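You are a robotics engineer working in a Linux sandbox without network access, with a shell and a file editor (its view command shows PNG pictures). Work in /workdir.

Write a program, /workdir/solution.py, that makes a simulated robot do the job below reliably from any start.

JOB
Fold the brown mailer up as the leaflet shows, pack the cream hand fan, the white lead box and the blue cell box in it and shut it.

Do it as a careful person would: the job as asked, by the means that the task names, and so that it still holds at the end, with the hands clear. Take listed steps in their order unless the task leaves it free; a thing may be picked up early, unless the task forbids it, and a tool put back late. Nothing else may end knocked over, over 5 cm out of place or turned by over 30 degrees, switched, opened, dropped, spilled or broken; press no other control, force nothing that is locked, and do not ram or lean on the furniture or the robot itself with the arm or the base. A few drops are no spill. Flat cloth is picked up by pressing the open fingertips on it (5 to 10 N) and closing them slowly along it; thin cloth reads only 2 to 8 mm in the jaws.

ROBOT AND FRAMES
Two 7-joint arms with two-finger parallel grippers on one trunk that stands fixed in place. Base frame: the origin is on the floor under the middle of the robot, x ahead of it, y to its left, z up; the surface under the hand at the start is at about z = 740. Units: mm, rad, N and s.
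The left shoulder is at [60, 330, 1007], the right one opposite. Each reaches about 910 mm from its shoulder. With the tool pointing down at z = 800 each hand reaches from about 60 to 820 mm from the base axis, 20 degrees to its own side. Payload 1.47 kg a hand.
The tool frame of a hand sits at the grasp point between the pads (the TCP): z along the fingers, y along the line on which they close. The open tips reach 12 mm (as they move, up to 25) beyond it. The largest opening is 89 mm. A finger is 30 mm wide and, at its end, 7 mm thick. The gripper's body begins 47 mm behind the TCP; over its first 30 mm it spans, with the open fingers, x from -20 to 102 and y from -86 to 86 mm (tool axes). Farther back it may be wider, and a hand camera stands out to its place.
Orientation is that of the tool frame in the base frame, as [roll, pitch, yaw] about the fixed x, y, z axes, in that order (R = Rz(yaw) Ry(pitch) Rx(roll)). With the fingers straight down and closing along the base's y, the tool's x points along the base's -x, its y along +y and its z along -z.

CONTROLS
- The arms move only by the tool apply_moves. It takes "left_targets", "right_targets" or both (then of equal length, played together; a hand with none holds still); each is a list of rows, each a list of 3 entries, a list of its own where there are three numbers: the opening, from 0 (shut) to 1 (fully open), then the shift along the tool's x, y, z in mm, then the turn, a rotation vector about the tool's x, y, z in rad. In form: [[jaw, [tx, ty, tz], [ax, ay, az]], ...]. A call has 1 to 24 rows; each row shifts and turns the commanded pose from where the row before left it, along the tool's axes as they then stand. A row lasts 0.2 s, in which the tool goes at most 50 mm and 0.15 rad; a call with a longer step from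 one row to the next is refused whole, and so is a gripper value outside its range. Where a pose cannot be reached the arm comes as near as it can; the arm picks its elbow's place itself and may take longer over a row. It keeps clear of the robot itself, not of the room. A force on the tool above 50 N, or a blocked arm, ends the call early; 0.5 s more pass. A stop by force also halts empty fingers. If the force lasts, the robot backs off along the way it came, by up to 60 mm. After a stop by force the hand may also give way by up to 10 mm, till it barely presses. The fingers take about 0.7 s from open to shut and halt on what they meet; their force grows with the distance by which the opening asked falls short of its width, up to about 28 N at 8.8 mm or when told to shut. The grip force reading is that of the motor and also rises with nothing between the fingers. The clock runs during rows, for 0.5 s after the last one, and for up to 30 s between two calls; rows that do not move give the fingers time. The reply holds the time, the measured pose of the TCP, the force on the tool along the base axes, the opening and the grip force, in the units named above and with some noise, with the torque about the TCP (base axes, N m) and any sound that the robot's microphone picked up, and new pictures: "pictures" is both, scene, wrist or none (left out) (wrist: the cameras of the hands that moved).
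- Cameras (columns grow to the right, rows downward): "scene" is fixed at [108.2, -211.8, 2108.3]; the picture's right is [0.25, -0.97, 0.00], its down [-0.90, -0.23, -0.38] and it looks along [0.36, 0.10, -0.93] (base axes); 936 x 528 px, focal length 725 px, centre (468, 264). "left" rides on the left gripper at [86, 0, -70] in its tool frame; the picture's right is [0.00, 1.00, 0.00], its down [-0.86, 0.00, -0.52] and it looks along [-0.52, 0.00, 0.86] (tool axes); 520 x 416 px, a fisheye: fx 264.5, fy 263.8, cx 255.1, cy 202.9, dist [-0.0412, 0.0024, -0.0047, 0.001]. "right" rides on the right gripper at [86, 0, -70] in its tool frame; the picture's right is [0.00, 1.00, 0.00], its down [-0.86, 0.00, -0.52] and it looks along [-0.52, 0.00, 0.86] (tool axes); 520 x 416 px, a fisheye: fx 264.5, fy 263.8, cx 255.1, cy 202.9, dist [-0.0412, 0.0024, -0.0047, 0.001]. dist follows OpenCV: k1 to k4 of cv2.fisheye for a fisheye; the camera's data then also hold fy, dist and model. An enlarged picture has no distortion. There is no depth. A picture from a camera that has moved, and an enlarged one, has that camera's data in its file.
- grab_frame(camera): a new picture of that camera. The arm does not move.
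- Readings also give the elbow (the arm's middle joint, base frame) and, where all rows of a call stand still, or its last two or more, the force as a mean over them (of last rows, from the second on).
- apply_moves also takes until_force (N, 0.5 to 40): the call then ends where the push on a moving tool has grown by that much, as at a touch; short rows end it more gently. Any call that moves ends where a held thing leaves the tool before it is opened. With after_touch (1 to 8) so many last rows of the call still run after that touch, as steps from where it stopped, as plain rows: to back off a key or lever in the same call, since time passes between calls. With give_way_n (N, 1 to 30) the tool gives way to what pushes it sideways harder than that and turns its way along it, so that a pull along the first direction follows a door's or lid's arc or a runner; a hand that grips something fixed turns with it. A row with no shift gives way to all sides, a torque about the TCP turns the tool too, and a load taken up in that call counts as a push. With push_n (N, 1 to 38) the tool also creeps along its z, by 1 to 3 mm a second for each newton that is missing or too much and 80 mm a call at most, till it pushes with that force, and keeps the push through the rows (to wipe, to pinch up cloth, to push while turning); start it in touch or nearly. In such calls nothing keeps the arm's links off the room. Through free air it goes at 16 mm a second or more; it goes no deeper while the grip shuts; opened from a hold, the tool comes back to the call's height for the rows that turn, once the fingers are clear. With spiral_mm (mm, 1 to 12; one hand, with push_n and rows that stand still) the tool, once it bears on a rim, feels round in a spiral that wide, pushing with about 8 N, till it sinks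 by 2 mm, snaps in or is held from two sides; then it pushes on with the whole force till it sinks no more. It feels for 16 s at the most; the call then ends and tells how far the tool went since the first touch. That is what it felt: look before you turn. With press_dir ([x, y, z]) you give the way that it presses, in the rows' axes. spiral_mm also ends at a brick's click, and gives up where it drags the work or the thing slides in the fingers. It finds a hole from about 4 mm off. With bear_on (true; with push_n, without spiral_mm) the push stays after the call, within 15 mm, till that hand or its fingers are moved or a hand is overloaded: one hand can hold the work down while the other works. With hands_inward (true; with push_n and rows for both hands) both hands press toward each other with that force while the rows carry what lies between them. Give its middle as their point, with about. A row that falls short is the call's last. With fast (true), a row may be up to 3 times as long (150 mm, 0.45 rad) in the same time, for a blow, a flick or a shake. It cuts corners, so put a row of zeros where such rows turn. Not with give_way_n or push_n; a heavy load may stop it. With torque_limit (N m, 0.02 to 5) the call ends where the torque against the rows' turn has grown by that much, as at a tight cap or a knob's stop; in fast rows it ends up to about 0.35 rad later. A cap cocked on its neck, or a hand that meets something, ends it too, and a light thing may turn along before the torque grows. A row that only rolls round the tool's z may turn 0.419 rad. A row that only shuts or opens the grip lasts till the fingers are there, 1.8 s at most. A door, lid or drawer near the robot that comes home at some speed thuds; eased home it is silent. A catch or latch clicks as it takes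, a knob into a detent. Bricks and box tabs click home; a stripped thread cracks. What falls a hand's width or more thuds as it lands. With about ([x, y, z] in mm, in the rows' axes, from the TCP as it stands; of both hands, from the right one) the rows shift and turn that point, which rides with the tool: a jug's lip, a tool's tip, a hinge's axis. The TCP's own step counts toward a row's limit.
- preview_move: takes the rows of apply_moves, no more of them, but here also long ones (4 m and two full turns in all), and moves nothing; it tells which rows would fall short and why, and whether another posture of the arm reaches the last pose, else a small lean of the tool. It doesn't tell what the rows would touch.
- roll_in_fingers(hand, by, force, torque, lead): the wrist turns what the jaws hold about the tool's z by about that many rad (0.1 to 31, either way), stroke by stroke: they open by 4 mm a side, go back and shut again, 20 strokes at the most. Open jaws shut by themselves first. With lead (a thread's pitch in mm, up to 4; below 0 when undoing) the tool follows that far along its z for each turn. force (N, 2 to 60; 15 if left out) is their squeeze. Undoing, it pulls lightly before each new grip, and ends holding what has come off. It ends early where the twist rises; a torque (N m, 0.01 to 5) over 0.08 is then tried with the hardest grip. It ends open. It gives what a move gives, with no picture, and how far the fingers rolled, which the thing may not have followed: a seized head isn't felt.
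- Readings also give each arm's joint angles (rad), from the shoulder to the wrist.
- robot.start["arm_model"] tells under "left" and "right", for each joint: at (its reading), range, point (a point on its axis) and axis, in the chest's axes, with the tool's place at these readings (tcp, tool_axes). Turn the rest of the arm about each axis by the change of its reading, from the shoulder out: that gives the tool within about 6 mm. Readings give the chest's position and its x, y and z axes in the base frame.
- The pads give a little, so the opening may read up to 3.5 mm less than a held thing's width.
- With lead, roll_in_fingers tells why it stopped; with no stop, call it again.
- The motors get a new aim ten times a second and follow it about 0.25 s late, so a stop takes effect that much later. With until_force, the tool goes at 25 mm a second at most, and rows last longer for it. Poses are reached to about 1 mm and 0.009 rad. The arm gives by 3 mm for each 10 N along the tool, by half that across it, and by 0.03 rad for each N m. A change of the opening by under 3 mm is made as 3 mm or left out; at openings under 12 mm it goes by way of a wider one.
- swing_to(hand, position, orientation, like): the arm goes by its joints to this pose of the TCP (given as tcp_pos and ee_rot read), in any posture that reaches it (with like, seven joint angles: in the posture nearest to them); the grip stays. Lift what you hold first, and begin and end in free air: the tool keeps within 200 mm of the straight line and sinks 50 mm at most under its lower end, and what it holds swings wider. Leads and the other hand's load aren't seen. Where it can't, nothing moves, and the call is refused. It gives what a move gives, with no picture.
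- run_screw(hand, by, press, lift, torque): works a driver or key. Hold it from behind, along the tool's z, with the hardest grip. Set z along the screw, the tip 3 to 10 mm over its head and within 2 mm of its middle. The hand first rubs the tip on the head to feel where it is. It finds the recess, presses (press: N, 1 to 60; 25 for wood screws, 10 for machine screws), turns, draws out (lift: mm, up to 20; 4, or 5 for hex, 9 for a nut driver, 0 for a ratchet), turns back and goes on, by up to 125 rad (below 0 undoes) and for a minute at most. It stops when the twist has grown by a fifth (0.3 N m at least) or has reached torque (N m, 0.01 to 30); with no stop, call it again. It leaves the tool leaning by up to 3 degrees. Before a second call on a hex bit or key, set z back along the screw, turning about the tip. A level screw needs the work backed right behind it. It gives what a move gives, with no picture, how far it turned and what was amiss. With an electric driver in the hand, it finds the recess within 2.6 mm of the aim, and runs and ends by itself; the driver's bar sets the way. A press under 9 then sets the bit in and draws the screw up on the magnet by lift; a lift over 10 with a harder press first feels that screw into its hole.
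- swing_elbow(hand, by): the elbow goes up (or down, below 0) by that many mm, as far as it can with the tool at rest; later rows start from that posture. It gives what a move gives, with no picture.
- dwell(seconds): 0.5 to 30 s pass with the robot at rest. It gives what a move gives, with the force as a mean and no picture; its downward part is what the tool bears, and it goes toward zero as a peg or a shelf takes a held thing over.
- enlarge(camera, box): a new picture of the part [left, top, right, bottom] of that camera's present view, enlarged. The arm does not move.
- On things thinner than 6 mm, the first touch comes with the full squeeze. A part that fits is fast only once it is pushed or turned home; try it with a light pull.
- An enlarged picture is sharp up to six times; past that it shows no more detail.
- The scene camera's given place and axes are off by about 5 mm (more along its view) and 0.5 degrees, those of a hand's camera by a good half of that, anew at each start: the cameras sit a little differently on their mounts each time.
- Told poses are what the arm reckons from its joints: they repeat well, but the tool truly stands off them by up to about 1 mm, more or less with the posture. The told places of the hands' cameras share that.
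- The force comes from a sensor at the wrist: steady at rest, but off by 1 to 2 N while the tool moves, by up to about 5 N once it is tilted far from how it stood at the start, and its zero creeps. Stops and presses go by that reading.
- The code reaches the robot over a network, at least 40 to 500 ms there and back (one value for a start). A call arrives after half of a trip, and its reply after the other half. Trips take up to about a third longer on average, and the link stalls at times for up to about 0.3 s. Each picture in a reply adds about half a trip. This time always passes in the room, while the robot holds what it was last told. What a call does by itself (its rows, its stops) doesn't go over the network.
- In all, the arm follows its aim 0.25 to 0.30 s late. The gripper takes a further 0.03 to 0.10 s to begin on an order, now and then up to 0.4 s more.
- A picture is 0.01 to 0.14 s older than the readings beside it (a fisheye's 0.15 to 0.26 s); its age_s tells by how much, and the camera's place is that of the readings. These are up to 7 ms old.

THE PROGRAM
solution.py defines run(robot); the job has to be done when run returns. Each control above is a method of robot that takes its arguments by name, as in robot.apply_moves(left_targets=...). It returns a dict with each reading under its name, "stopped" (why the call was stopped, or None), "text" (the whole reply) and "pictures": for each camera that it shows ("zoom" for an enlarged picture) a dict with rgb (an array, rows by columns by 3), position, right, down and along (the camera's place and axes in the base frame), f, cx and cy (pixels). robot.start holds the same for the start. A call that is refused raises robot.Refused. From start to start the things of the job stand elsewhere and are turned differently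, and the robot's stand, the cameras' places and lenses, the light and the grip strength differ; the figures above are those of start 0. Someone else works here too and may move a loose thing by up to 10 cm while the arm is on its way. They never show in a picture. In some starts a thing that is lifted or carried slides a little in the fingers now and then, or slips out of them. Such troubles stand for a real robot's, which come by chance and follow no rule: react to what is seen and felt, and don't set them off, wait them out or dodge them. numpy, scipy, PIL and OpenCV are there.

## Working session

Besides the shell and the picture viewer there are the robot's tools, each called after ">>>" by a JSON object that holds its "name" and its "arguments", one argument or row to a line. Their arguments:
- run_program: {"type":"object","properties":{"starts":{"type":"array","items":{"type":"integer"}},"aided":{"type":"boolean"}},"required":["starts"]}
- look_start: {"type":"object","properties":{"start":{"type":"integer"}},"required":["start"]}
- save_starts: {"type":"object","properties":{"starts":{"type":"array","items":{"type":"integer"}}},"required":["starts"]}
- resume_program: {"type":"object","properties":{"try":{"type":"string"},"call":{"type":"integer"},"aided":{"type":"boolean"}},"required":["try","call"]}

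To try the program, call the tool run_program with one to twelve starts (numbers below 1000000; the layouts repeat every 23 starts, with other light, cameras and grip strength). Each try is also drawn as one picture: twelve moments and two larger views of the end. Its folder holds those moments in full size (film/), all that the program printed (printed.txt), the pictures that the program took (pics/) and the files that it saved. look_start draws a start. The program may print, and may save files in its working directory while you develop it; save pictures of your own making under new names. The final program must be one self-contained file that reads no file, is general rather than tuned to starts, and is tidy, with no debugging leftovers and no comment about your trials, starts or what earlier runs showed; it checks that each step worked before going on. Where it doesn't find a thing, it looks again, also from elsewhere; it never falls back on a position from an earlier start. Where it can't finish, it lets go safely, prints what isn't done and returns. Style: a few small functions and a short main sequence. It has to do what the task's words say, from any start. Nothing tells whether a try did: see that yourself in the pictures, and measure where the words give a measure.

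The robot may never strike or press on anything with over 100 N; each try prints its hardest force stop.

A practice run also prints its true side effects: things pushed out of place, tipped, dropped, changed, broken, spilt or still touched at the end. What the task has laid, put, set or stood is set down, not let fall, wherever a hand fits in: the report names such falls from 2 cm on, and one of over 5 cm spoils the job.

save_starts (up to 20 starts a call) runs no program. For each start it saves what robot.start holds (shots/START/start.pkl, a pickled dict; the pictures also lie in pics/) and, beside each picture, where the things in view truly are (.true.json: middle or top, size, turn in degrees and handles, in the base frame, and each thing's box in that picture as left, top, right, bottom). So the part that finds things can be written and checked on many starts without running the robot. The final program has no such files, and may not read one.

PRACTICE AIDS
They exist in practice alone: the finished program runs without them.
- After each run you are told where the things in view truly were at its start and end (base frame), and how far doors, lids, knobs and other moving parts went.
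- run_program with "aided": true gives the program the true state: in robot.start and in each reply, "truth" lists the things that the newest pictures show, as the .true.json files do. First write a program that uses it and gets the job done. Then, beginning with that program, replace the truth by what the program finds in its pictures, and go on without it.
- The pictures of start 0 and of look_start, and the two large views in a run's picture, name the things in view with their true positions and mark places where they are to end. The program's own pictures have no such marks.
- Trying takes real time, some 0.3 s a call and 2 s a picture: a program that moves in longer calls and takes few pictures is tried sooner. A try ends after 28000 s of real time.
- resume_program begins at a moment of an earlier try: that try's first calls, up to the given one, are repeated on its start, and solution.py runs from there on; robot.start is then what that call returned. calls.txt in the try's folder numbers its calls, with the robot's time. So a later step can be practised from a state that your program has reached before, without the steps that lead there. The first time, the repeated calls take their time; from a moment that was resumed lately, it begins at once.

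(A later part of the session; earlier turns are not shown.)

View /workdir/dev/sheet.png

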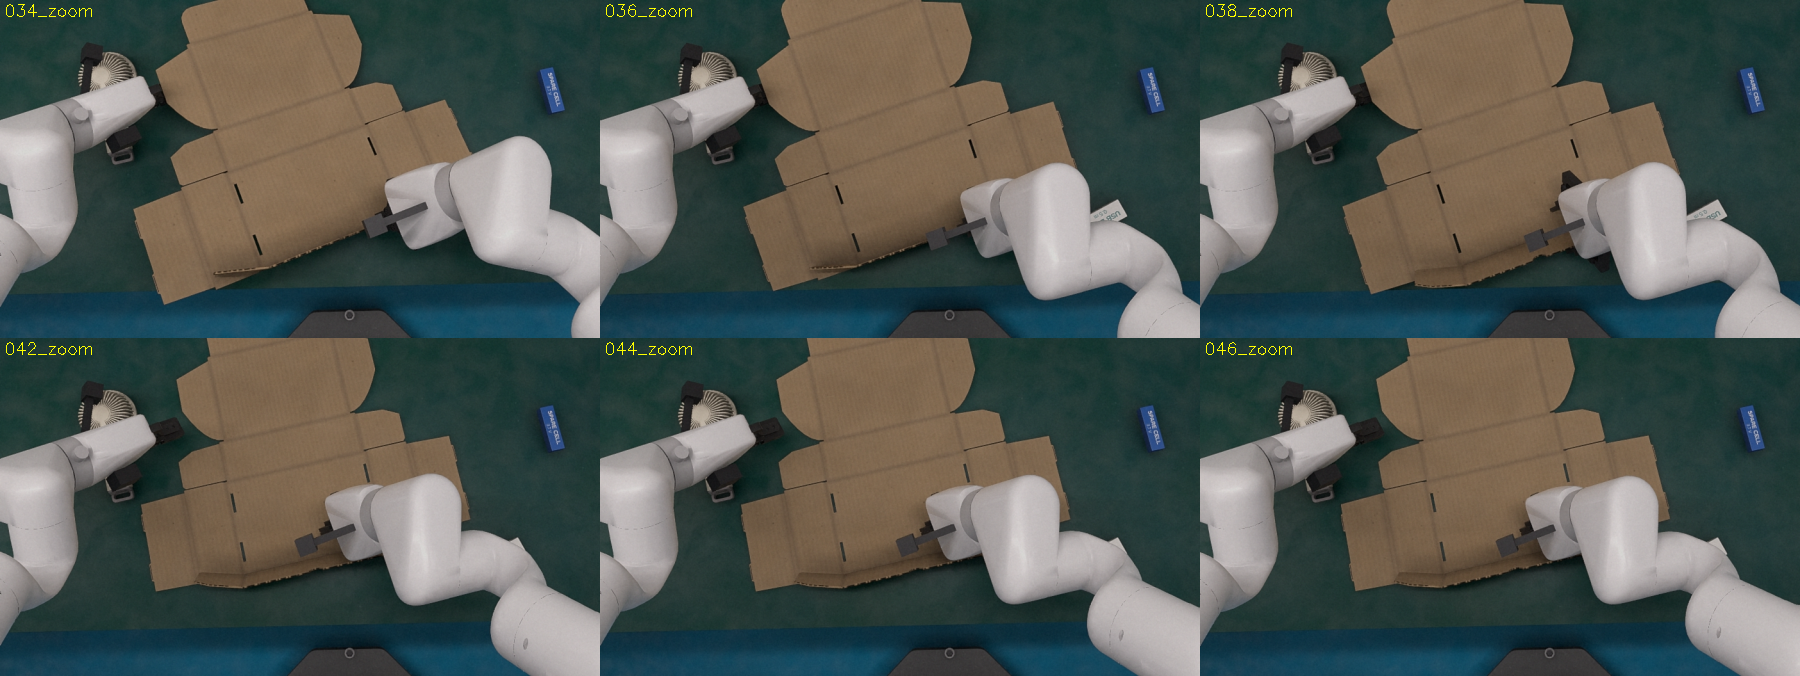

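```bash
cd /workdir; ls; ls dev dev/p; cat dev/p/a_core.py; cat dev/p/m_fold.py; cat dev/p/y_dev.py; cat dev/p/z_run.py; cat dev/mk
```

```text
__pycache__
dev
pics
runs
shots
solution.py
start0
dev:
blank.png
blankview.py
e1.py
e2.py
e3.py
e4.py
e5.py
e6.py
e7.py
e8.py
g1.png
g2.png
gripview.py
kin_test.py
leaf.png
lib0.py
mk
mk.sh
mock.py
orthos.png
orthos.py
p
scenes0.png
scenes1.png
scenes2.png
scenes3.png
scenes_rest.png
sheet.png
sheet.py

dev/p:
a_core.py
m_fold.py
y_dev.py
z_run.py
import numpy as np, cv2
from scipy.spatial.transform import Rotation as Rot

TABLE = 740.0
HAND = {1: 'right', -1: 'left'}
U, V, Z = np.eye(3)


def unit(v):
    return np.asarray(v, float) / np.linalg.norm(v)


def cos(deg):
    return np.cos(np.radians(deg))


def sin(deg):
    return np.sin(np.radians(deg))


def pose(p=(0, 0, 0), R=np.eye(3)):
    T = np.eye(4)
    T[:3, :3], T[:3, 3] = R, p
    return T


def turned(axis, deg, about=(0, 0, 0)):
    R = Rot.from_rotvec(unit(axis) * np.radians(deg)).as_matrix()
    return pose(about - R @ about, R)


def step_between(A, B):
    """Shift and turn that take pose A to pose B, in A's axes."""
    D = np.linalg.inv(A) @ B
    return D[:3, 3], Rot.from_matrix(D[:3, :3]).as_rotvec()


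def tip_reach(gap):
    """How far the fingertips stand beyond the TCP at this opening."""
    return np.sqrt(55 ** 2 - (gap / 2 - 8.9) ** 2) - 29.8


def tips(p, lean=(0, 0), cam=V, gap=0, off=(0, 0, 0)):
    """Hand pose with the fingertips (plus off, in tool axes) at p. The hand leans by
    lean degrees toward +u and +v, and its camera stands out toward cam."""
    z = -unit([*np.tan(np.radians(lean)), 1])
    x = unit(cam - z * (cam @ z))
    R = np.column_stack([x, np.cross(z, x), z])
    return pose(p - R @ (np.array(off) + [0, 0, tip_reach(gap)]), R)


class Stuck(Exception):
    pass


class Rig:
    """Both arms, moved by poses given in the frame `box`."""

    def __init__(self, robot):
        self.robot, self.reading, self.box = robot, robot.start, pose((0, 0, TABLE))
        self.aim = {s: self.measured(s) for s in HAND}
        self.gap = {s: self.opening(s) for s in HAND}

    def call(self, name, **args):
        reply = getattr(self.robot, name)(**args)
        if 'left_tcp_pos' in reply:
            self.reading = reply
        return reply

    def measured(self, s):
        r, h = self.reading, HAND[s]
        return pose(r[h + '_tcp_pos'], Rot.from_euler('xyz', r[h + '_ee_rot']).as_matrix())

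    def here(self, s):
        return np.linalg.inv(self.box) @ self.aim[s]

    def opening(self, s):
        return self.reading[HAND[s] + '_finger_gap']

    def force(self, s):
        return self.box[:3, :3].T @ self.reading[HAND[s] + '_contact_force']

    def move(self, paths, gaps=None, speed=45, turn=0.14, rest=0, **options):
        """Take the hands through their lists of poses, all in step. Tells whether they got there."""
        paths = {s: [self.box @ T for T in (p if isinstance(p, list) else [p])] for s, p in paths.items()}
        self.gap.update(gaps or {})
        ways = {s: [self.aim[s]] for s in paths}
        for i in range(max(map(len, paths.values()))):
            steps = {s: step_between(ways[s][-1], p[min(i, len(p) - 1)]) for s, p in paths.items()}
            n = int(max(max(np.linalg.norm(d) / speed, np.linalg.norm(w) / turn) for d, w in steps.values()) + 0.999) or 1
            for s, (d, w) in steps.items():
                A = ways[s][-1]
                ways[s] += [A @ pose(d * k / n, Rot.from_rotvec(w * k / n).as_matrix()) for k in range(1, n + 1)]
        ways = {s: way + way[-1:] * rest for s, way in ways.items()}
        for first in range(0, len(ways[s]) - 1, 24):
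            parts = {s: way[first:first + 25] for s, way in ways.items()}
            rows = {HAND[s] + '_targets': [[min(1.0, self.gap[s] / 88.8), *(x.tolist() for x in step_between(A, B))]
                                           for A, B in zip(part, part[1:])] for s, part in parts.items()}
            reply = self.call('apply_moves', **rows, **options)
            short = bool(reply['stopped']) or 'out of reach' in reply['text']
            for s, part in parts.items():
                self.aim[s] = self.measured(s) if short or 'push_n' in options else part[-1]
            if short:
                if 'until_force' not in options: print('SHORT', reply['time'], reply['stopped'] or [l for l in reply['text'].split('\n') if 'out of reach' in l])  # DEV
                return False
        return True

    def shift(self, s, d, **options):
        return self.move({s: pose(d) @ self.here(s)}, **options)

    def grip(self, s, gap):
        self.move({s: self.here(s)}, {s: gap})
        return self.opening(s)

    def press(self, s, T, force=15, against=(0, 0, 0)):
        """Bring the tips down to T and keep bearing on what lies there, braced against a coming push."""
        self.move({s: pose(2 * Z) @ T}, speed=12)
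        bear = dict(push_n=force, bear_on=True, press_dir=(-self.aim[s][2, :3]).tolist())
        self.move({s: self.here(s)}, rest=4, **bear)
        self.shift(s, (self.force(s) - against) * [0.45, 0.45, 0], rest=2, **bear)

    def swing(self, s, T):
        T = self.box @ T
        aside = np.arctan2(T[1, 3] + 330 * s, T[0, 3] - 60)
        self.call('swing_to', hand=HAND[s], position=T[:3, 3].tolist(), like=[s * aside + 0.2, 0.1, -0.2, 2.1, 0, 1.0, s * aside * s],
                  orientation=Rot.from_matrix(T[:3, :3]).as_euler('xyz').tolist())
        self.aim[s] = self.measured(s)


# The mailer's frame: u to the right, v toward the lid, z up, from the middle of the floor's underside.
HALF_U, HALF_V, CARD = 118.2, 76.4, 2.8
WALL, FLAP_END = 67.0, 259.5
OVERFOLD = 152


def rest_pose(s):
    return tips((s * 260, -90, 190), (s * 10, 0))


def fold_front_wall(rig, s):
    """Lift the wall's overhanging end from beyond the table's edge and crease it down over the floor."""
    def at(deg, out=0):
        along, outward = np.array([0, -cos(deg), sin(deg)]), np.array([0, -sin(deg), -cos(deg)])
        hinge = np.array([s * 98, -HALF_V, CARD / 2]) + outward * CARD / 2
        if deg < 68:
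            inset = np.interp(deg, [0, 40], [3, 0]) - out
            return tips(hinge + along * (WALL - inset), (0, -22), off=(15.5, 0, -16))
        return tips(hinge + along * 55 + outward * 4, (0, -22), off=(11.5, 0, -4))
    holder = tips((-s * 20, 25, CARD), (-s * 18, 0))
    rig.move({s: pose(90 * Z) @ at(0, 16), -s: pose(30 * Z) @ holder}, {s: 0, -s: 0})
    rig.press(-s, holder, 18, 2 * V); rig.say('press')
    rig.move({s: at(0, 16)}, speed=25)
    rig.move({s: [at(deg) for deg in range(0, 41, 5)]}, speed=8); rig.say('40')
    rig.move({s: [at(deg) for deg in range(48, OVERFOLD + 1, 8)]}, speed=12, rest=2); rig.say('over'); rig.snap('over')
    rig.move({s: [at(deg) for deg in range(OVERFOLD - 20, 59, -20)] + [pose(60 * Z) @ at(60)]})
    rig.shift(-s, 110 * Z)


def pinch_front_wall(rig, s):
    grasp = tips((s * 60, -HALF_V, 42), (s * 22, 0), -s * U)
    rig.move({s: pose(60 * Z) @ grasp}, {s: 60})
    rig.move({s: grasp}, speed=25)
    rig.grip(s, 0)
    return grasp


def fold_back_wall(rig, s):
    """One hand rolls the blank up by the front wall so that the other gets under the lid's wing."""
    def at(deg, u, r, lean):
        return tips((s * u, HALF_V + r * cos(deg) + 14 * sin(deg), r * sin(deg) - 6 * cos(deg)), (s * lean[0], lean[1]))
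    def wing(deg):
        return at(deg, 138, 165, (48, np.interp(deg, [30, 90], [-15, 20])))
    grasp = pinch_front_wall(rig, -s); rig.say('pinched')
    rig.move({-s: turned(V, -s * 15, -s * FLAP_END * U) @ grasp}, speed=15)
    under = tips((s * 138, 232, 52), (s * 48, -15))
    rig.move({s: [pose((s * 90, -150, 130)) @ under, pose((s * 70, 0, 40)) @ under, pose((s * 50, 0, 0)) @ under]})
    rig.move({s: under}, speed=20); rig.snap('under')
    rig.move({-s: grasp}, speed=15); rig.snap('lowered'); rig.say('')
    rig.grip(-s, 60); rig.snap('let go')
    holder = tips((-s * 25, 0, CARD), (-s * 28, -8), s * U)
    rig.move({-s: [pose(45 * Z) @ grasp, pose(85 * Z) @ holder]})
    rig.move({-s: pose(40 * Z) @ holder}, {-s: 0}, rest=2); rig.snap('above')
    for z in (25, 12): rig.move({-s: pose(z * Z) @ holder}, speed=8); rig.snap('above'); rig.say('')
    rig.press(-s, holder); rig.say('held'); rig.snap('held'); raise Stuck()
    rig.move({s: [wing(deg) for deg in range(25, 86, 10)]}, speed=20, rest=1); rig.say('85'); rig.snap('85')
    rig.move({s: [wing(deg) for deg in range(75, 34, -10)]}, speed=30)
    holder = tips((-s * 222, 20, CARD), (-s * 12, 0))
    rig.move({-s: [pose(90 * Z) @ rig.here(-s), pose(90 * Z) @ holder, pose(20 * Z) @ holder]})
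    rig.press(-s, holder, 18); rig.snap('moved')
    over = [at(100, 80, 140, (42, 22)), at(112, 20, 110, (35, 18)), at(124, 10, 90, (28, 12)), at(136, 10, 72, (20, 10)),
            at(148, 10, 58, (15, 10)), at(OVERFOLD, 10, 52, (15, 10))]
    rig.move({s: [wing(deg) for deg in range(45, 96, 10)] + over[:2]}, speed=20); rig.say('112')
    rig.move({s: over[2:]}, speed=15, rest=2); rig.say('over'); rig.snap('over')
    rig.move({s: over[-2::-1] + [wing(85), wing(75), pose(s * 90 * U) @ wing(75)]}, speed=30)
    rig.move({s: rest_pose(s), -s: pose(100 * Z) @ holder})
np.set_printoptions(precision=1, suppress=True, linewidth=200)
import pickle, zlib, os
REPLAY = None
class Tape:
    """records replies; plays the first ones back when a try is resumed"""
    def __init__(s, robot):
        s.robot = robot; s.Refused = robot.Refused; s.log = [('start', s.pack(robot.start))]; s.old = []; s.start = robot.start
        if REPLAY and not globals().get('MOCK'):
            s.old = pickle.load(open(f'/workdir/runs/{REPLAY[0]}/tape.pkl', 'rb'))[:REPLAY[1] + 1]
            s.log = s.old[:1]; s.start = s.unpack(s.old[0][1])
    def pack(s, r): return None if globals().get('MOCK') else zlib.compress(pickle.dumps(dict(r)), 1)
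    def unpack(s, b): return pickle.loads(zlib.decompress(b))
    def live(s): return len(s.log) >= len(s.old)
    def __getattr__(s, name):
        def f(**a):
            if not s.live():
                n, b = s.old[len(s.log)]; assert n == name, (len(s.log), n, name)
                s.log.append((n, b)); return s.unpack(b)
            r = getattr(s.robot, name)(**a); s.log.append((name, s.pack(r))); return r
        return f
    def save(s):
        if not globals().get('MOCK'): pickle.dump(s.log, open('tape.pkl', 'wb'))
class DevRig(Rig):
    n = 0
    def __init__(self, robot):
        robot = Tape(robot)
        super().__init__(robot); self.truth = {}; self.note(robot.start); self.sc = robot.start.get('pictures', {}).get('scene')
    def note(self, r):
        self.last = {x['name']: x for x in r.get('truth', []) or []}; self.truth.update(self.last)
    def call(self, name, **a):
        r = super().call(name, **a); self.n += 1
        if r.get('truth'): self.note(r)
        for l in r.get('text', '').split('\n'):
            if 'sound' in l.lower() or 'heard' in l.lower(): print('   SOUND', self.n, l)
        return r
    def true_box(self):
        m = self.truth['brown mailer']
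        return pose([m['centre'][0], m['centre'][1], TABLE]) @ turned(Z, m['yaw'])
    def snap(self, tag='', half=260, cam=None):
        if self.sc is None: self.sc = self.call('grab_frame', camera='scene')['pictures']['scene']
        if cam: self.call('grab_frame', camera=cam)
        else:
            c = self.sc; d = self.box[:3, 3] + self.box[:3, 1] * 40 + [0, 0, 60] - c['position']; z = d @ c['along']
            u = c['cx'] + c['f'] * (d @ c['right']) / z; v = c['cy'] + c['f'] * (d @ c['down']) / z; r = half * c['f'] / z
            self.call('enlarge', camera='scene', box=[int(b) for b in (max(0, u - r * 1.3), max(0, v - r), min(936, u + r * 1.3), min(528, v + r))])
        m = self.last.get('brown mailer'); d = ''
        if m:
            D = np.linalg.inv(self.box) @ self.true_box(); d = f"d=({D[0,3]:.0f},{D[1,3]:.0f},{m['centre'][2]-741:.0f}) {np.degrees(np.arctan2(D[1,0], D[0,0])):.0f}deg t{m['tilt']}"
        if self.robot.live(): print(f"[{self.n}] {tag} t={self.reading['time']:.0f}", d, ' '.join(f"{''.join(w[0] for w in k.split()[2:])}={x['now']:.0f}" for k, x in sorted(self.last.items()) if 'now' in x and abs(x['now']) > 0.5))
    def say(self, tag):
        if self.robot.live(): print(f"  ({self.n}) {tag}", *(f"{HAND[s][0]}:{(np.linalg.inv(self.box) @ self.measured(s) @ [0, 0, tip_reach(self.opening(s)), 1])[:3]} F{self.force(s)} g{self.opening(s):.0f}" for s in (-1, 1)))

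def run(robot):
    rig = DevRig(robot)
    try: job(rig)
    finally: rig.robot.save()
def job(rig):
    rig.box = rig.true_box()
    s = 1 if rig.box[0, 0] < 0 else -1
    for h in HAND: rig.swing(h, tips((h * 120, -20, 190)))
    for _ in range(3):
        need = (rig.box @ [s * 98, -143.5, 0, 1])[0] - (EDGE - 16)
        if need < 6: break
        T = tips((0, 60, CARD), gap=88.8)
        rig.move({-s: pose(25 * Z) @ T, s: rest_pose(s)}); rig.press(-s, T, 6)
        rig.shift(-s, rig.box[0, :3] * -need * 1.4, speed=5, push_n=6); rig.shift(-s, 40 * Z)
        rig.snap('dragged'); rig.box = rig.true_box()
    fold_front_wall(rig, s); rig.snap('front'); rig.box = rig.true_box()
    fold_back_wall(rig, s); rig.snap('back')
EDGE = 338
#!/bin/bash
cat /workdir/dev/p/*.py > /workdir/solution.py && python3 -m py_compile /workdir/solution.py
```

```bash
cd /workdir; cat dev/mock.py; cat dev/sheet.py; cat dev/lib0.py; ls runs; ls runs/023_start5; cat runs/023_start5/printed.txt | cut -c1-260 | head -80; nproc; free -g
```

```text
import sys, pickle, json, glob, numpy as np, importlib.util, io, contextlib
from scipy.spatial.transform import Rotation as Rot
sys.path.insert(0, '/workdir/dev')
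from lib0 import fk, ik, LO, HI, pose
class Mock:
    class Refused(Exception): pass
    def __init__(s, n):
        s.start = pickle.load(open(f'/workdir/shots/{n}/start.pkl', 'rb'))
        tr = {}
        for f in glob.glob(f'/workdir/shots/{n}/pics/*.true.json'):
            for v in json.load(open(f)).values():
                if isinstance(v, list): tr.update({x['name']: x for x in v})
        s.start['truth'] = list(tr.values())
        s.q = {h: np.array(s.start[h + '_joint angles']) for h in ('left', 'right')}
        s.T = {h: pose(s.start[h + '_tcp_pos'], Rot.from_euler('xyz', s.start[h + '_ee_rot']).as_matrix()) for h in s.q}
        s.gap = {h: 88.8 for h in s.q}; s.t = 0; s.n = 0; s.bad = {}; s.log = []
    def reply(s):
        s.n += 1
        r = dict(time=s.t, stopped=None, text='', truth=s.start['truth'], pictures=s.start['pictures'])
        for h in s.q:
            r[h + '_tcp_pos'] = s.T[h][:3, 3].tolist(); r[h + '_ee_rot'] = Rot.from_matrix(s.T[h][:3, :3]).as_euler('xyz').tolist()
            r[h + '_finger_gap'] = s.gap[h]; r[h + '_contact_force'] = [0, 0, 0.]; r[h + '_joint angles'] = s.q[h].tolist()
        return r
    def solve(s, h):
        q, e = ik(h, s.T[h], s.q[h], np.array([0, 0.2, -0.2, 0, 0, 0, 0]), 25); s.q[h] = q
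        m = np.minimum(q - LO, HI - q); f = sys._getframe(); names = []
        while f:
            if f.f_code.co_filename.endswith('solution.py'): names.append(f'{f.f_code.co_name}:{f.f_lineno}')
            f = f.f_back
        key = [n for n in names if n.split(':')[0] not in ('call', 'move', 'shift', 'grip', 'press', 'swing', 'go')][0]
        why = 'reach' if e > 0.01 else f'J{m.argmin()+1}' if m.min() < 0.08 else 'straight' if q[3] < 0.75 else None
        if why: s.bad.setdefault(f'{key} {h[0]} {why}', 0); s.bad[f'{key} {h[0]} {why}'] += 1
        return key
    def apply_moves(s, left_targets=None, right_targets=None, **kw):
        rows = {h: r for h, r in (('left', left_targets), ('right', right_targets)) if r}
        for i in range(len(next(iter(rows.values())))):
            for h, r in rows.items():
                j, d, w = r[i]; assert np.linalg.norm(d) <= 50.01 and np.linalg.norm(w) <= 0.1501 and 0 <= j <= 1
                s.T[h] = s.T[h] @ pose(d, Rot.from_rotvec(w).as_matrix()); s.gap[h] = j * 88.8; key = s.solve(h)
            s.t += 0.2; s.log.append((key, dict(s.T), dict(s.gap), dict(s.q)))
        s.t += 0.7
        return s.reply()
    def swing_to(s, hand, position, orientation, like=None):
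        s.T[hand] = pose(position, Rot.from_euler('xyz', orientation).as_matrix()); s.q[hand] = ik(hand, s.T[hand], like)[0]; s.solve(hand); s.t += 4
        return s.reply()
    def __getattr__(s, k): return lambda **a: s.reply()
def load():
    sp = importlib.util.spec_from_file_location('solution', '/workdir/solution.py'); m = importlib.util.module_from_spec(sp); sp.loader.exec_module(m); return m
if __name__ == '__main__':
    m = load(); m.MOCK = True
    for n in map(int, sys.argv[1:]):
        r = Mock(n); m.EDGE = 9999
        with contextlib.redirect_stdout(io.StringIO()): m.run(r)
        b = [x for x in r.start['truth'] if x['name'] == 'brown mailer'][0]
        print(n, b['centre'][:2], b['yaw'], f'{r.t:.0f}s {r.n} calls', r.bad)
import sys, glob, cv2, numpy as np
d, pat, cols, w = sys.argv[1], sys.argv[2], int(sys.argv[3]), int(sys.argv[4])
fs = sorted(glob.glob(f'/workdir/runs/{d}_*/{pat}'))
if len(sys.argv) > 5: a, b = map(int, sys.argv[5].split(':')); fs = fs[a:b]
ims = []
for f in fs:
    im = cv2.imread(f); im = cv2.resize(im, (w, int(w * im.shape[0] / im.shape[1])), interpolation=cv2.INTER_AREA)
    cv2.putText(im, f.split('/')[-1][:-4], (4, 16), 0, 0.55, (0, 255, 255), 1); ims.append(im)
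h = max(i.shape[0] for i in ims); rows = (len(ims) + cols - 1) // cols
S = np.zeros((rows * h, cols * w, 3), np.uint8)
for k, im in enumerate(ims): S[k // cols * h:k // cols * h + im.shape[0], k % cols * w:k % cols * w + w] = im
cv2.imwrite('/workdir/dev/sheet.png', S); print(len(ims), S.shape)
import numpy as np, cv2, pickle, time
from scipy.spatial.transform import Rotation as Rot
np.set_printoptions(precision=1, suppress=True, linewidth=200)

def unit(v):
    v = np.asarray(v, float); return v / np.linalg.norm(v)
def pose(p, R):
    T = np.eye(4); T[:3, :3] = R; T[:3, 3] = p; return T
def axes(z, x):
    z = unit(z); x = np.asarray(x, float); x = unit(x - z * (x @ z))
    return np.column_stack([x, np.cross(z, x), z])
def rot(axis, deg):
    return Rot.from_rotvec(unit(axis) * np.radians(deg)).as_matrix()
def inv(T): return np.linalg.inv(T)
def between(A, B, s):
    rv = Rot.from_matrix(A[:3, :3].T @ B[:3, :3]).as_rotvec()
    return pose(A[:3, 3] + s * (B[:3, 3] - A[:3, 3]), A[:3, :3] @ Rot.from_rotvec(rv * s).as_matrix())
def gap(A, B):
    return np.linalg.norm(A[:3, 3] - B[:3, 3]), Rot.from_matrix(A[:3, :3].T @ B[:3, :3]).magnitude()
H = ('left', 'right')
class Rig:
    def __init__(s, robot):
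        s.robot = robot; s.r = robot.start; s.truth = {}
        s.cmd = {h: s.at(h) for h in H}
        s.jaw = {h: min(1, s.r[h + '_finger_gap'] / 88.8) for h in H}
        s.n = 0
        s.note(s.r, 0)
    def note(s, r, k=1):
        s.n += k
        if 'left_tcp_pos' in r: s.r = r
        for x in r.get('truth', []) or []: s.truth[x['name']] = x
        s.last = r
        for l in r.get('text', '').split('\n'):
            if 'sound' in l.lower() or 'heard' in l.lower(): print('   SOUND', s.n, l)
        return r
    def at(s, h):
        return pose(s.r[h + '_tcp_pos'], Rot.from_euler('xyz', s.r[h + '_ee_rot']).as_matrix())
    def force(s, h): return np.array(s.r[h + '_contact_force'])
    def move(s, left=None, right=None, step=45, turn=0.14, jaw={}, hold=0, quiet=False, **kw):
        paths = {h: (p if isinstance(p, list) else [p]) for h, p in zip(H, (left, right)) if p is not None}
        n = max(len(p) for p in paths.values())
        rows = {h: [] for h in paths}; cur = {h: s.cmd[h] for h in paths}; poses = {h: [] for h in paths}
        for h in jaw: s.jaw[h] = jaw[h]
        for i in range(n):
            goal = {h: p[min(i, len(p) - 1)] for h, p in paths.items()}
            k = max(1, max(int(np.ceil(max(gap(cur[h], goal[h])[0] / step, gap(cur[h], goal[h])[1] / turn) - 1e-6)) for h in paths))
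            for h in paths:
                A = cur[h]
                for j in range(1, k + 1):
                    B = between(A, goal[h], j / k); D = inv(cur[h]) @ B
                    rows[h].append([float(s.jaw[h]), D[:3, 3].tolist(), Rot.from_matrix(D[:3, :3]).as_rotvec().tolist()])
                    cur[h] = B; poses[h].append(B)
        for h in paths:
            for _ in range(hold):
                rows[h].append([float(s.jaw[h]), [0, 0, 0], [0, 0, 0]]); poses[h].append(cur[h])
        N = len(rows[h]); pics = kw.pop('pictures', None)
        for a in range(0, N, 24):
            args = {h + '_targets': rows[h][a:a + 24] for h in paths}
            if pics and a + 24 >= N: args['pictures'] = pics
            r = s.note(s.robot.apply_moves(**args, **kw))
            if r['stopped'] or 'out of reach' in r['text']:
                print('STOPPED', s.n, r['stopped'] or [l for l in r['text'].split('\n') if 'out of reach' in l])
                for h in paths: s.cmd[h] = s.at(h)
                return r
            for h in paths: s.cmd[h] = poses[h][min(a + 23, N - 1)]
        for h in paths:
            d, an = gap(s.cmd[h], s.at(h))
            if 'push_n' in kw or 'give_way_n' in kw: s.cmd[h] = s.at(h)
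            elif (d > 4 or an > 0.04) and not quiet and np.linalg.norm(s.force(h)) < 3: print('OFF', s.n, h, round(d, 1), round(an, 3), [l for l in r['text'].split('\n') if not l.startswith(('left_', 'right_', 'chest', 'time'))])
        return r
    def grip(s, h, j, n=1):
        return s.move(**{h: s.cmd[h]}, jaw={h: j}, hold=n - 1)
    def swing(s, h, T, **kw):
        r = s.note(s.robot.swing_to(hand=h, position=T[:3, 3].tolist(), orientation=Rot.from_matrix(T[:3, :3]).as_euler('xyz').tolist(), **kw))
        s.cmd[h] = s.at(h); return r
    def frame(s, cam='scene'):
        return s.note(s.robot.grab_frame(camera=cam))['pictures'][cam]
    def zoom(s, p, half, cam='scene'):
        c = s.robot.start['pictures']['scene'] if 'scene' in s.robot.start['pictures'] else None
        if c is None:
            if not hasattr(s, 'sc'): s.sc = s.frame()
            c = s.sc
        d = np.asarray(p) - c['position']; z = d @ c['along']
        u = c['cx'] + c['f'] * (d @ c['right']) / z; v = c['cy'] + c['f'] * (d @ c['down']) / z
        r = half * c['f'] / z
        box = [max(0, u - r * 1.77), max(0, v - r), min(936, u + r * 1.77), min(528, v + r)]
        return s.note(s.robot.enlarge(camera='scene', box=[int(b) for b in box]))['pictures']['zoom']
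    def box(s):
        m = s.truth['brown mailer']
        return pose([m['centre'][0], m['centre'][1], 740], rot([0, 0, 1], m['yaw']))
    def show(s, tag=''):
        t = {x['name']: x for x in s.last.get('truth', []) or []}
        m = t.get('brown mailer')
        print(f"[{s.n}] {tag} t={s.r['time']}", (m['centre'], m['yaw'], m['tilt']) if m else '',
              ' '.join(f"{''.join(w[0] for w in k.split()[2:-1])}{k.split()[-1]}={x['now']:.0f}" for k, x in sorted(t.items()) if 'now' in x))

PTS = np.array([[0,0,0],[0,0,0],[0,0,293],[52.5,0,293],[-25,0,635.5],[-25,0,635.5],[-101,0,732.5]], float)
LO = np.array([-3.054,-2.024,-3.054,-0.052,-3.054,-1.658,-3.054]); HI = np.array([3.054,2.059,3.054,3.159,3.054,3.106,3.054])
def rodr(a, t):
    K = np.array([[0,-a[2],a[1]],[a[2],0,-a[0]],[-a[1],a[0],0]])
    return np.eye(3) + np.sin(t)*K + (1-np.cos(t))*K@K
def fk(h, q):
    sg = -1 if h == 'left' else 1
    R = np.eye(3); p = np.array([60, -330*sg, 1007.]); P = []; A = []
    for i in range(7):
        a = np.array([0,1,0.]) if i % 2 else np.array([0,0,sg*1.])
        c = R @ PTS[i] + p; P.append(c); A.append(R @ a)
        R = R @ rodr(a, q[i]); p = c - R @ PTS[i]
    return pose(R @ [-101,0,882.3] + p, R @ np.diag([-1,-1,1.])), np.array(P), np.array(A)
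def ik(h, T, q, pref=None, it=60):
    q = np.array(q, float)
    for _ in range(it):
        M, P, A = fk(h, q)
        e = np.r_[(T[:3,3]-M[:3,3])/300, Rot.from_matrix(T[:3,:3] @ M[:3,:3].T).as_rotvec()]
        J = np.vstack([np.cross(A, M[:3,3]-P).T/300, A.T])
        Ji = J.T @ np.linalg.inv(J @ J.T + 1e-3*np.eye(6))
        dq = Ji @ e
        if pref is not None:
            w = np.array([0,0.3,1,0,0.5,0,0]); dq += (np.eye(7) - Ji @ J) @ (0.3*w*(pref-q))
        q += dq * min(1, 0.4/max(1e-9, np.abs(dq).max()))
        if np.abs(dq).max() < 2e-4: break
    return q, np.linalg.norm(e)
def posture(h, T, j3=-0.3):
    sg = -1 if h == 'left' else 1
    d = T[:3,3] - [60, -330*sg, 0]
    q = np.array([sg*np.arctan2(d[1], d[0]), 0.2, 0, 2.1, 0, 0.8, 0])
    best = None
    for j7 in (0, -2, 2):
        q[6] = j7
        r, e = ik(h, T, q, np.array([0,0.2,j3,0,0,0,0]), 150)
        r[[0,2,4,6]] = (r[[0,2,4,6]] + np.pi) % (2*np.pi) - np.pi
        m = min((r-LO).min(), (HI-r).min())
        sc = (e < 0.01) * 10 + min(m, 0.3) - 0.05*abs(r[4])
        if best is None or sc > best[0]: best = (sc, r, e, m)
    return best[1:]
def go(g, h, T, j3=-0.3):
    q, e, m = posture(h, T, j3)
    t0 = g.r['time']
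    r = g.swing(h, T, like=q.tolist())
    if e > 0.01 or m < 0.1 or r['stopped']: print('swing', h, np.round(q, 2).tolist(), round(e, 3), round(m, 2), r['stopped'] or '')
    if gap(g.at(h), T)[0] < 3: g.cmd[h] = T

def tipz(gapmm): return np.sqrt(55**2 - (gapmm/2 - 8.9)**2) - 29.8
class Ctx:
    def __init__(s, g, B): s.g, s.B = g, B
    def P(s, p, x=(1,0,0), zd=(0,0,-1), gap=0, side=0, off=(0,0,0)):
        """pose that puts the tip (side=0: middle; +-1: pad edge of the finger on tool +-y) at p"""
        R = axes(zd, x)
        return s.B @ pose(np.array(p, float) - R @ (np.array([0, side*gap/2, tipz(gap)]) + off), R)
    def F(s, h): return s.B[:3,:3].T @ s.g.force(h)
    def loc(s, h, side=0):
        T = inv(s.B) @ s.g.at(h); gp = s.g.r[h + '_finger_gap']
        return T[:3,3] + T[:3,:3] @ [0, side*gp/2, tipz(gp)]

def shifted(T, d):
    T = T.copy(); T[:3,3] += d; return T
def press(g, h, want, n=3):
    """drive the force on the tool (base axes) to want"""
    for _ in range(n):
        e = g.force(h) - want
        if np.abs(e).max() < 1.5: break
        g.move(**{h: shifted(g.cmd[h], e * [0.4, 0.4, 0.33])}, step=5, quiet=True)

def bear(g, h, n, d=(0, 0, -1), hold=4):
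    """keep pressing with n newtons along d (base axes)"""
    return g.move(**{h: g.cmd[h]}, push_n=n, bear_on=True, press_dir=(g.cmd[h][:3,:3].T @ unit(d)).tolist(), hold=hold)

def wzoom(g, h, p, half=60):
    """enlarged hand picture round the tool point p"""
    d = np.array(p, float) - [86, 0, -70]
    x, y, z = d @ [0, 1, 0], d @ [-0.86, 0, -0.52], d @ [-0.52, 0, 0.86]
    r = np.hypot(x, y); th = np.arctan2(r, z); th *= 1 - 0.0412 * th**2
    u, v = 255 + 264.5 * th * x / r, 203 + 264 * th * y / r
    return g.note(g.robot.enlarge(camera=h, box=[int(max(0, u - half*1.25)), int(max(0, v - half)), int(min(520, u + half*1.25)), int(min(416, v + half))]))['pictures']['zoom']
003_start5
004_start5
005_start5
006_start5
007_start5
008_start5
009_start5
010_start5
011_start5
012_start5
013_start5
014_start5
015_start5
016_start5
017_start5
018_start5
019_start5
020_start1
020_start5
021_start5
022_start5
023_start5
calls.txt
film
film.png
pics
printed.txt
solution.py
tape.pkl
[9] dragged t=17 d=(-6,-19,0) 0deg t0 
  (13) press l:[ -97.5 -165.7   69.6] F[ 0.1 -0.1  0.2] g0 r:[19.3 24.4  3. ] F[-0.5  1.6 15.3] g0
  (15) 40 l:[ -98.4 -140.2   21.7] F[-1.7 -4.8 -1.8] g0 r:[18.9 25.3  2.9] F[-1.4  1.7 17.6] g0
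  (16) over l:[-95.6 -42.7  27.2] F[-1.8 -7.9  9.6] g0 r:[19.7 25.6  3.1] F[-0.8  2.3 17.1] g0
[17] over t=31 d=(-1,4,0) -1deg t0 fw=145 lfe=-21 rfe=-21
[20] front t=34 d=(-0,2,0) -1deg t0 fw=74 lfe=-6 rfe=-6
  (23) pinched l:[ -94.5 -124.3   98.5] F[ 0.2 -0.2  0. ] g0 r:[ 61.3 -80.9  30.5] F[ 0.9 -0.8  2.9] g3
[27] under t=46 d=(11,-5,61) 0deg t16 bw=1 fw=86 rfe=-6 riw=1 row=3 rwt=2
[29] lowered t=47 d=(4,-4,19) -2deg t13 bw=2 fw=103 llw=6 rfe=-6 riw=1 row=1 rwt=1
  (29)  l:[-137.5  231.2   51.3] F[-1.8 -0.8 -0.3] g0 r:[ 62.7 -80.1  31.4] F[2.5 0.7 1.6] g3
[31] let go t=49 d=(8,-5,24) -2deg t10 bw=2 fw=75 llw=3 l=1 rfe=-5 riw=1 row=2 rwt=1
[34] above t=52 d=(2,35,1) -8deg t0 fw=74 llw=1 rbe=1 rfe=-5 rwt=1
[36] above t=53 d=(2,35,1) -8deg t0 fw=74 llw=1 rbe=1 rfe=-5 rwt=1
  (36)  l:[-135.9  230.9   51.7] F[ 0.1 -0.9  0.5] g0 r:[26.6 -4.8 15.4] F[-0.2  0.1  0.8] g0
[38] above t=54 d=(3,36,0) -8deg t0 fw=74 llw=1 rbe=1 rfe=-5 rwt=1
  (38)  l:[-136.   230.6   52. ] F[ 0.2 -0.8  0.5] g0 r:[26.6 -4.6  9.3] F[ 1.4 -5.4 15.6] g0
  (41) held l:[-136.3  230.7   51.9] F[ 0.4 -1.2  0.6] g0 r:[26.6 -4.5  9.4] F[-1.  -0.7 13.7] g0
[42] held t=58 d=(3,36,0) -8deg t0 fw=74 llw=1 rbe=1 rfe=-5 rwt=1
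Traceback (most recent call last):
  File "solution.py", line 250, in run
    try: job(rig)
         ~~~^^^^^
  File "solution.py", line 264, in job
    fold_back_wall(rig, s); rig.snap('back')
    ~~~~~~~~~~~~~~^^^^^^^^
  File "solution.py", line 184, in fold_back_wall
    rig.press(-s, holder); rig.say('held'); rig.snap('held'); raise Stuck()
                                                              ^^^^^^^^^^^^^
<run_path>.Stuck
2
               total        used        free      shared  buff/cache   available
Mem:               3           0           3           0           0           3
Swap:              0           0           0
```

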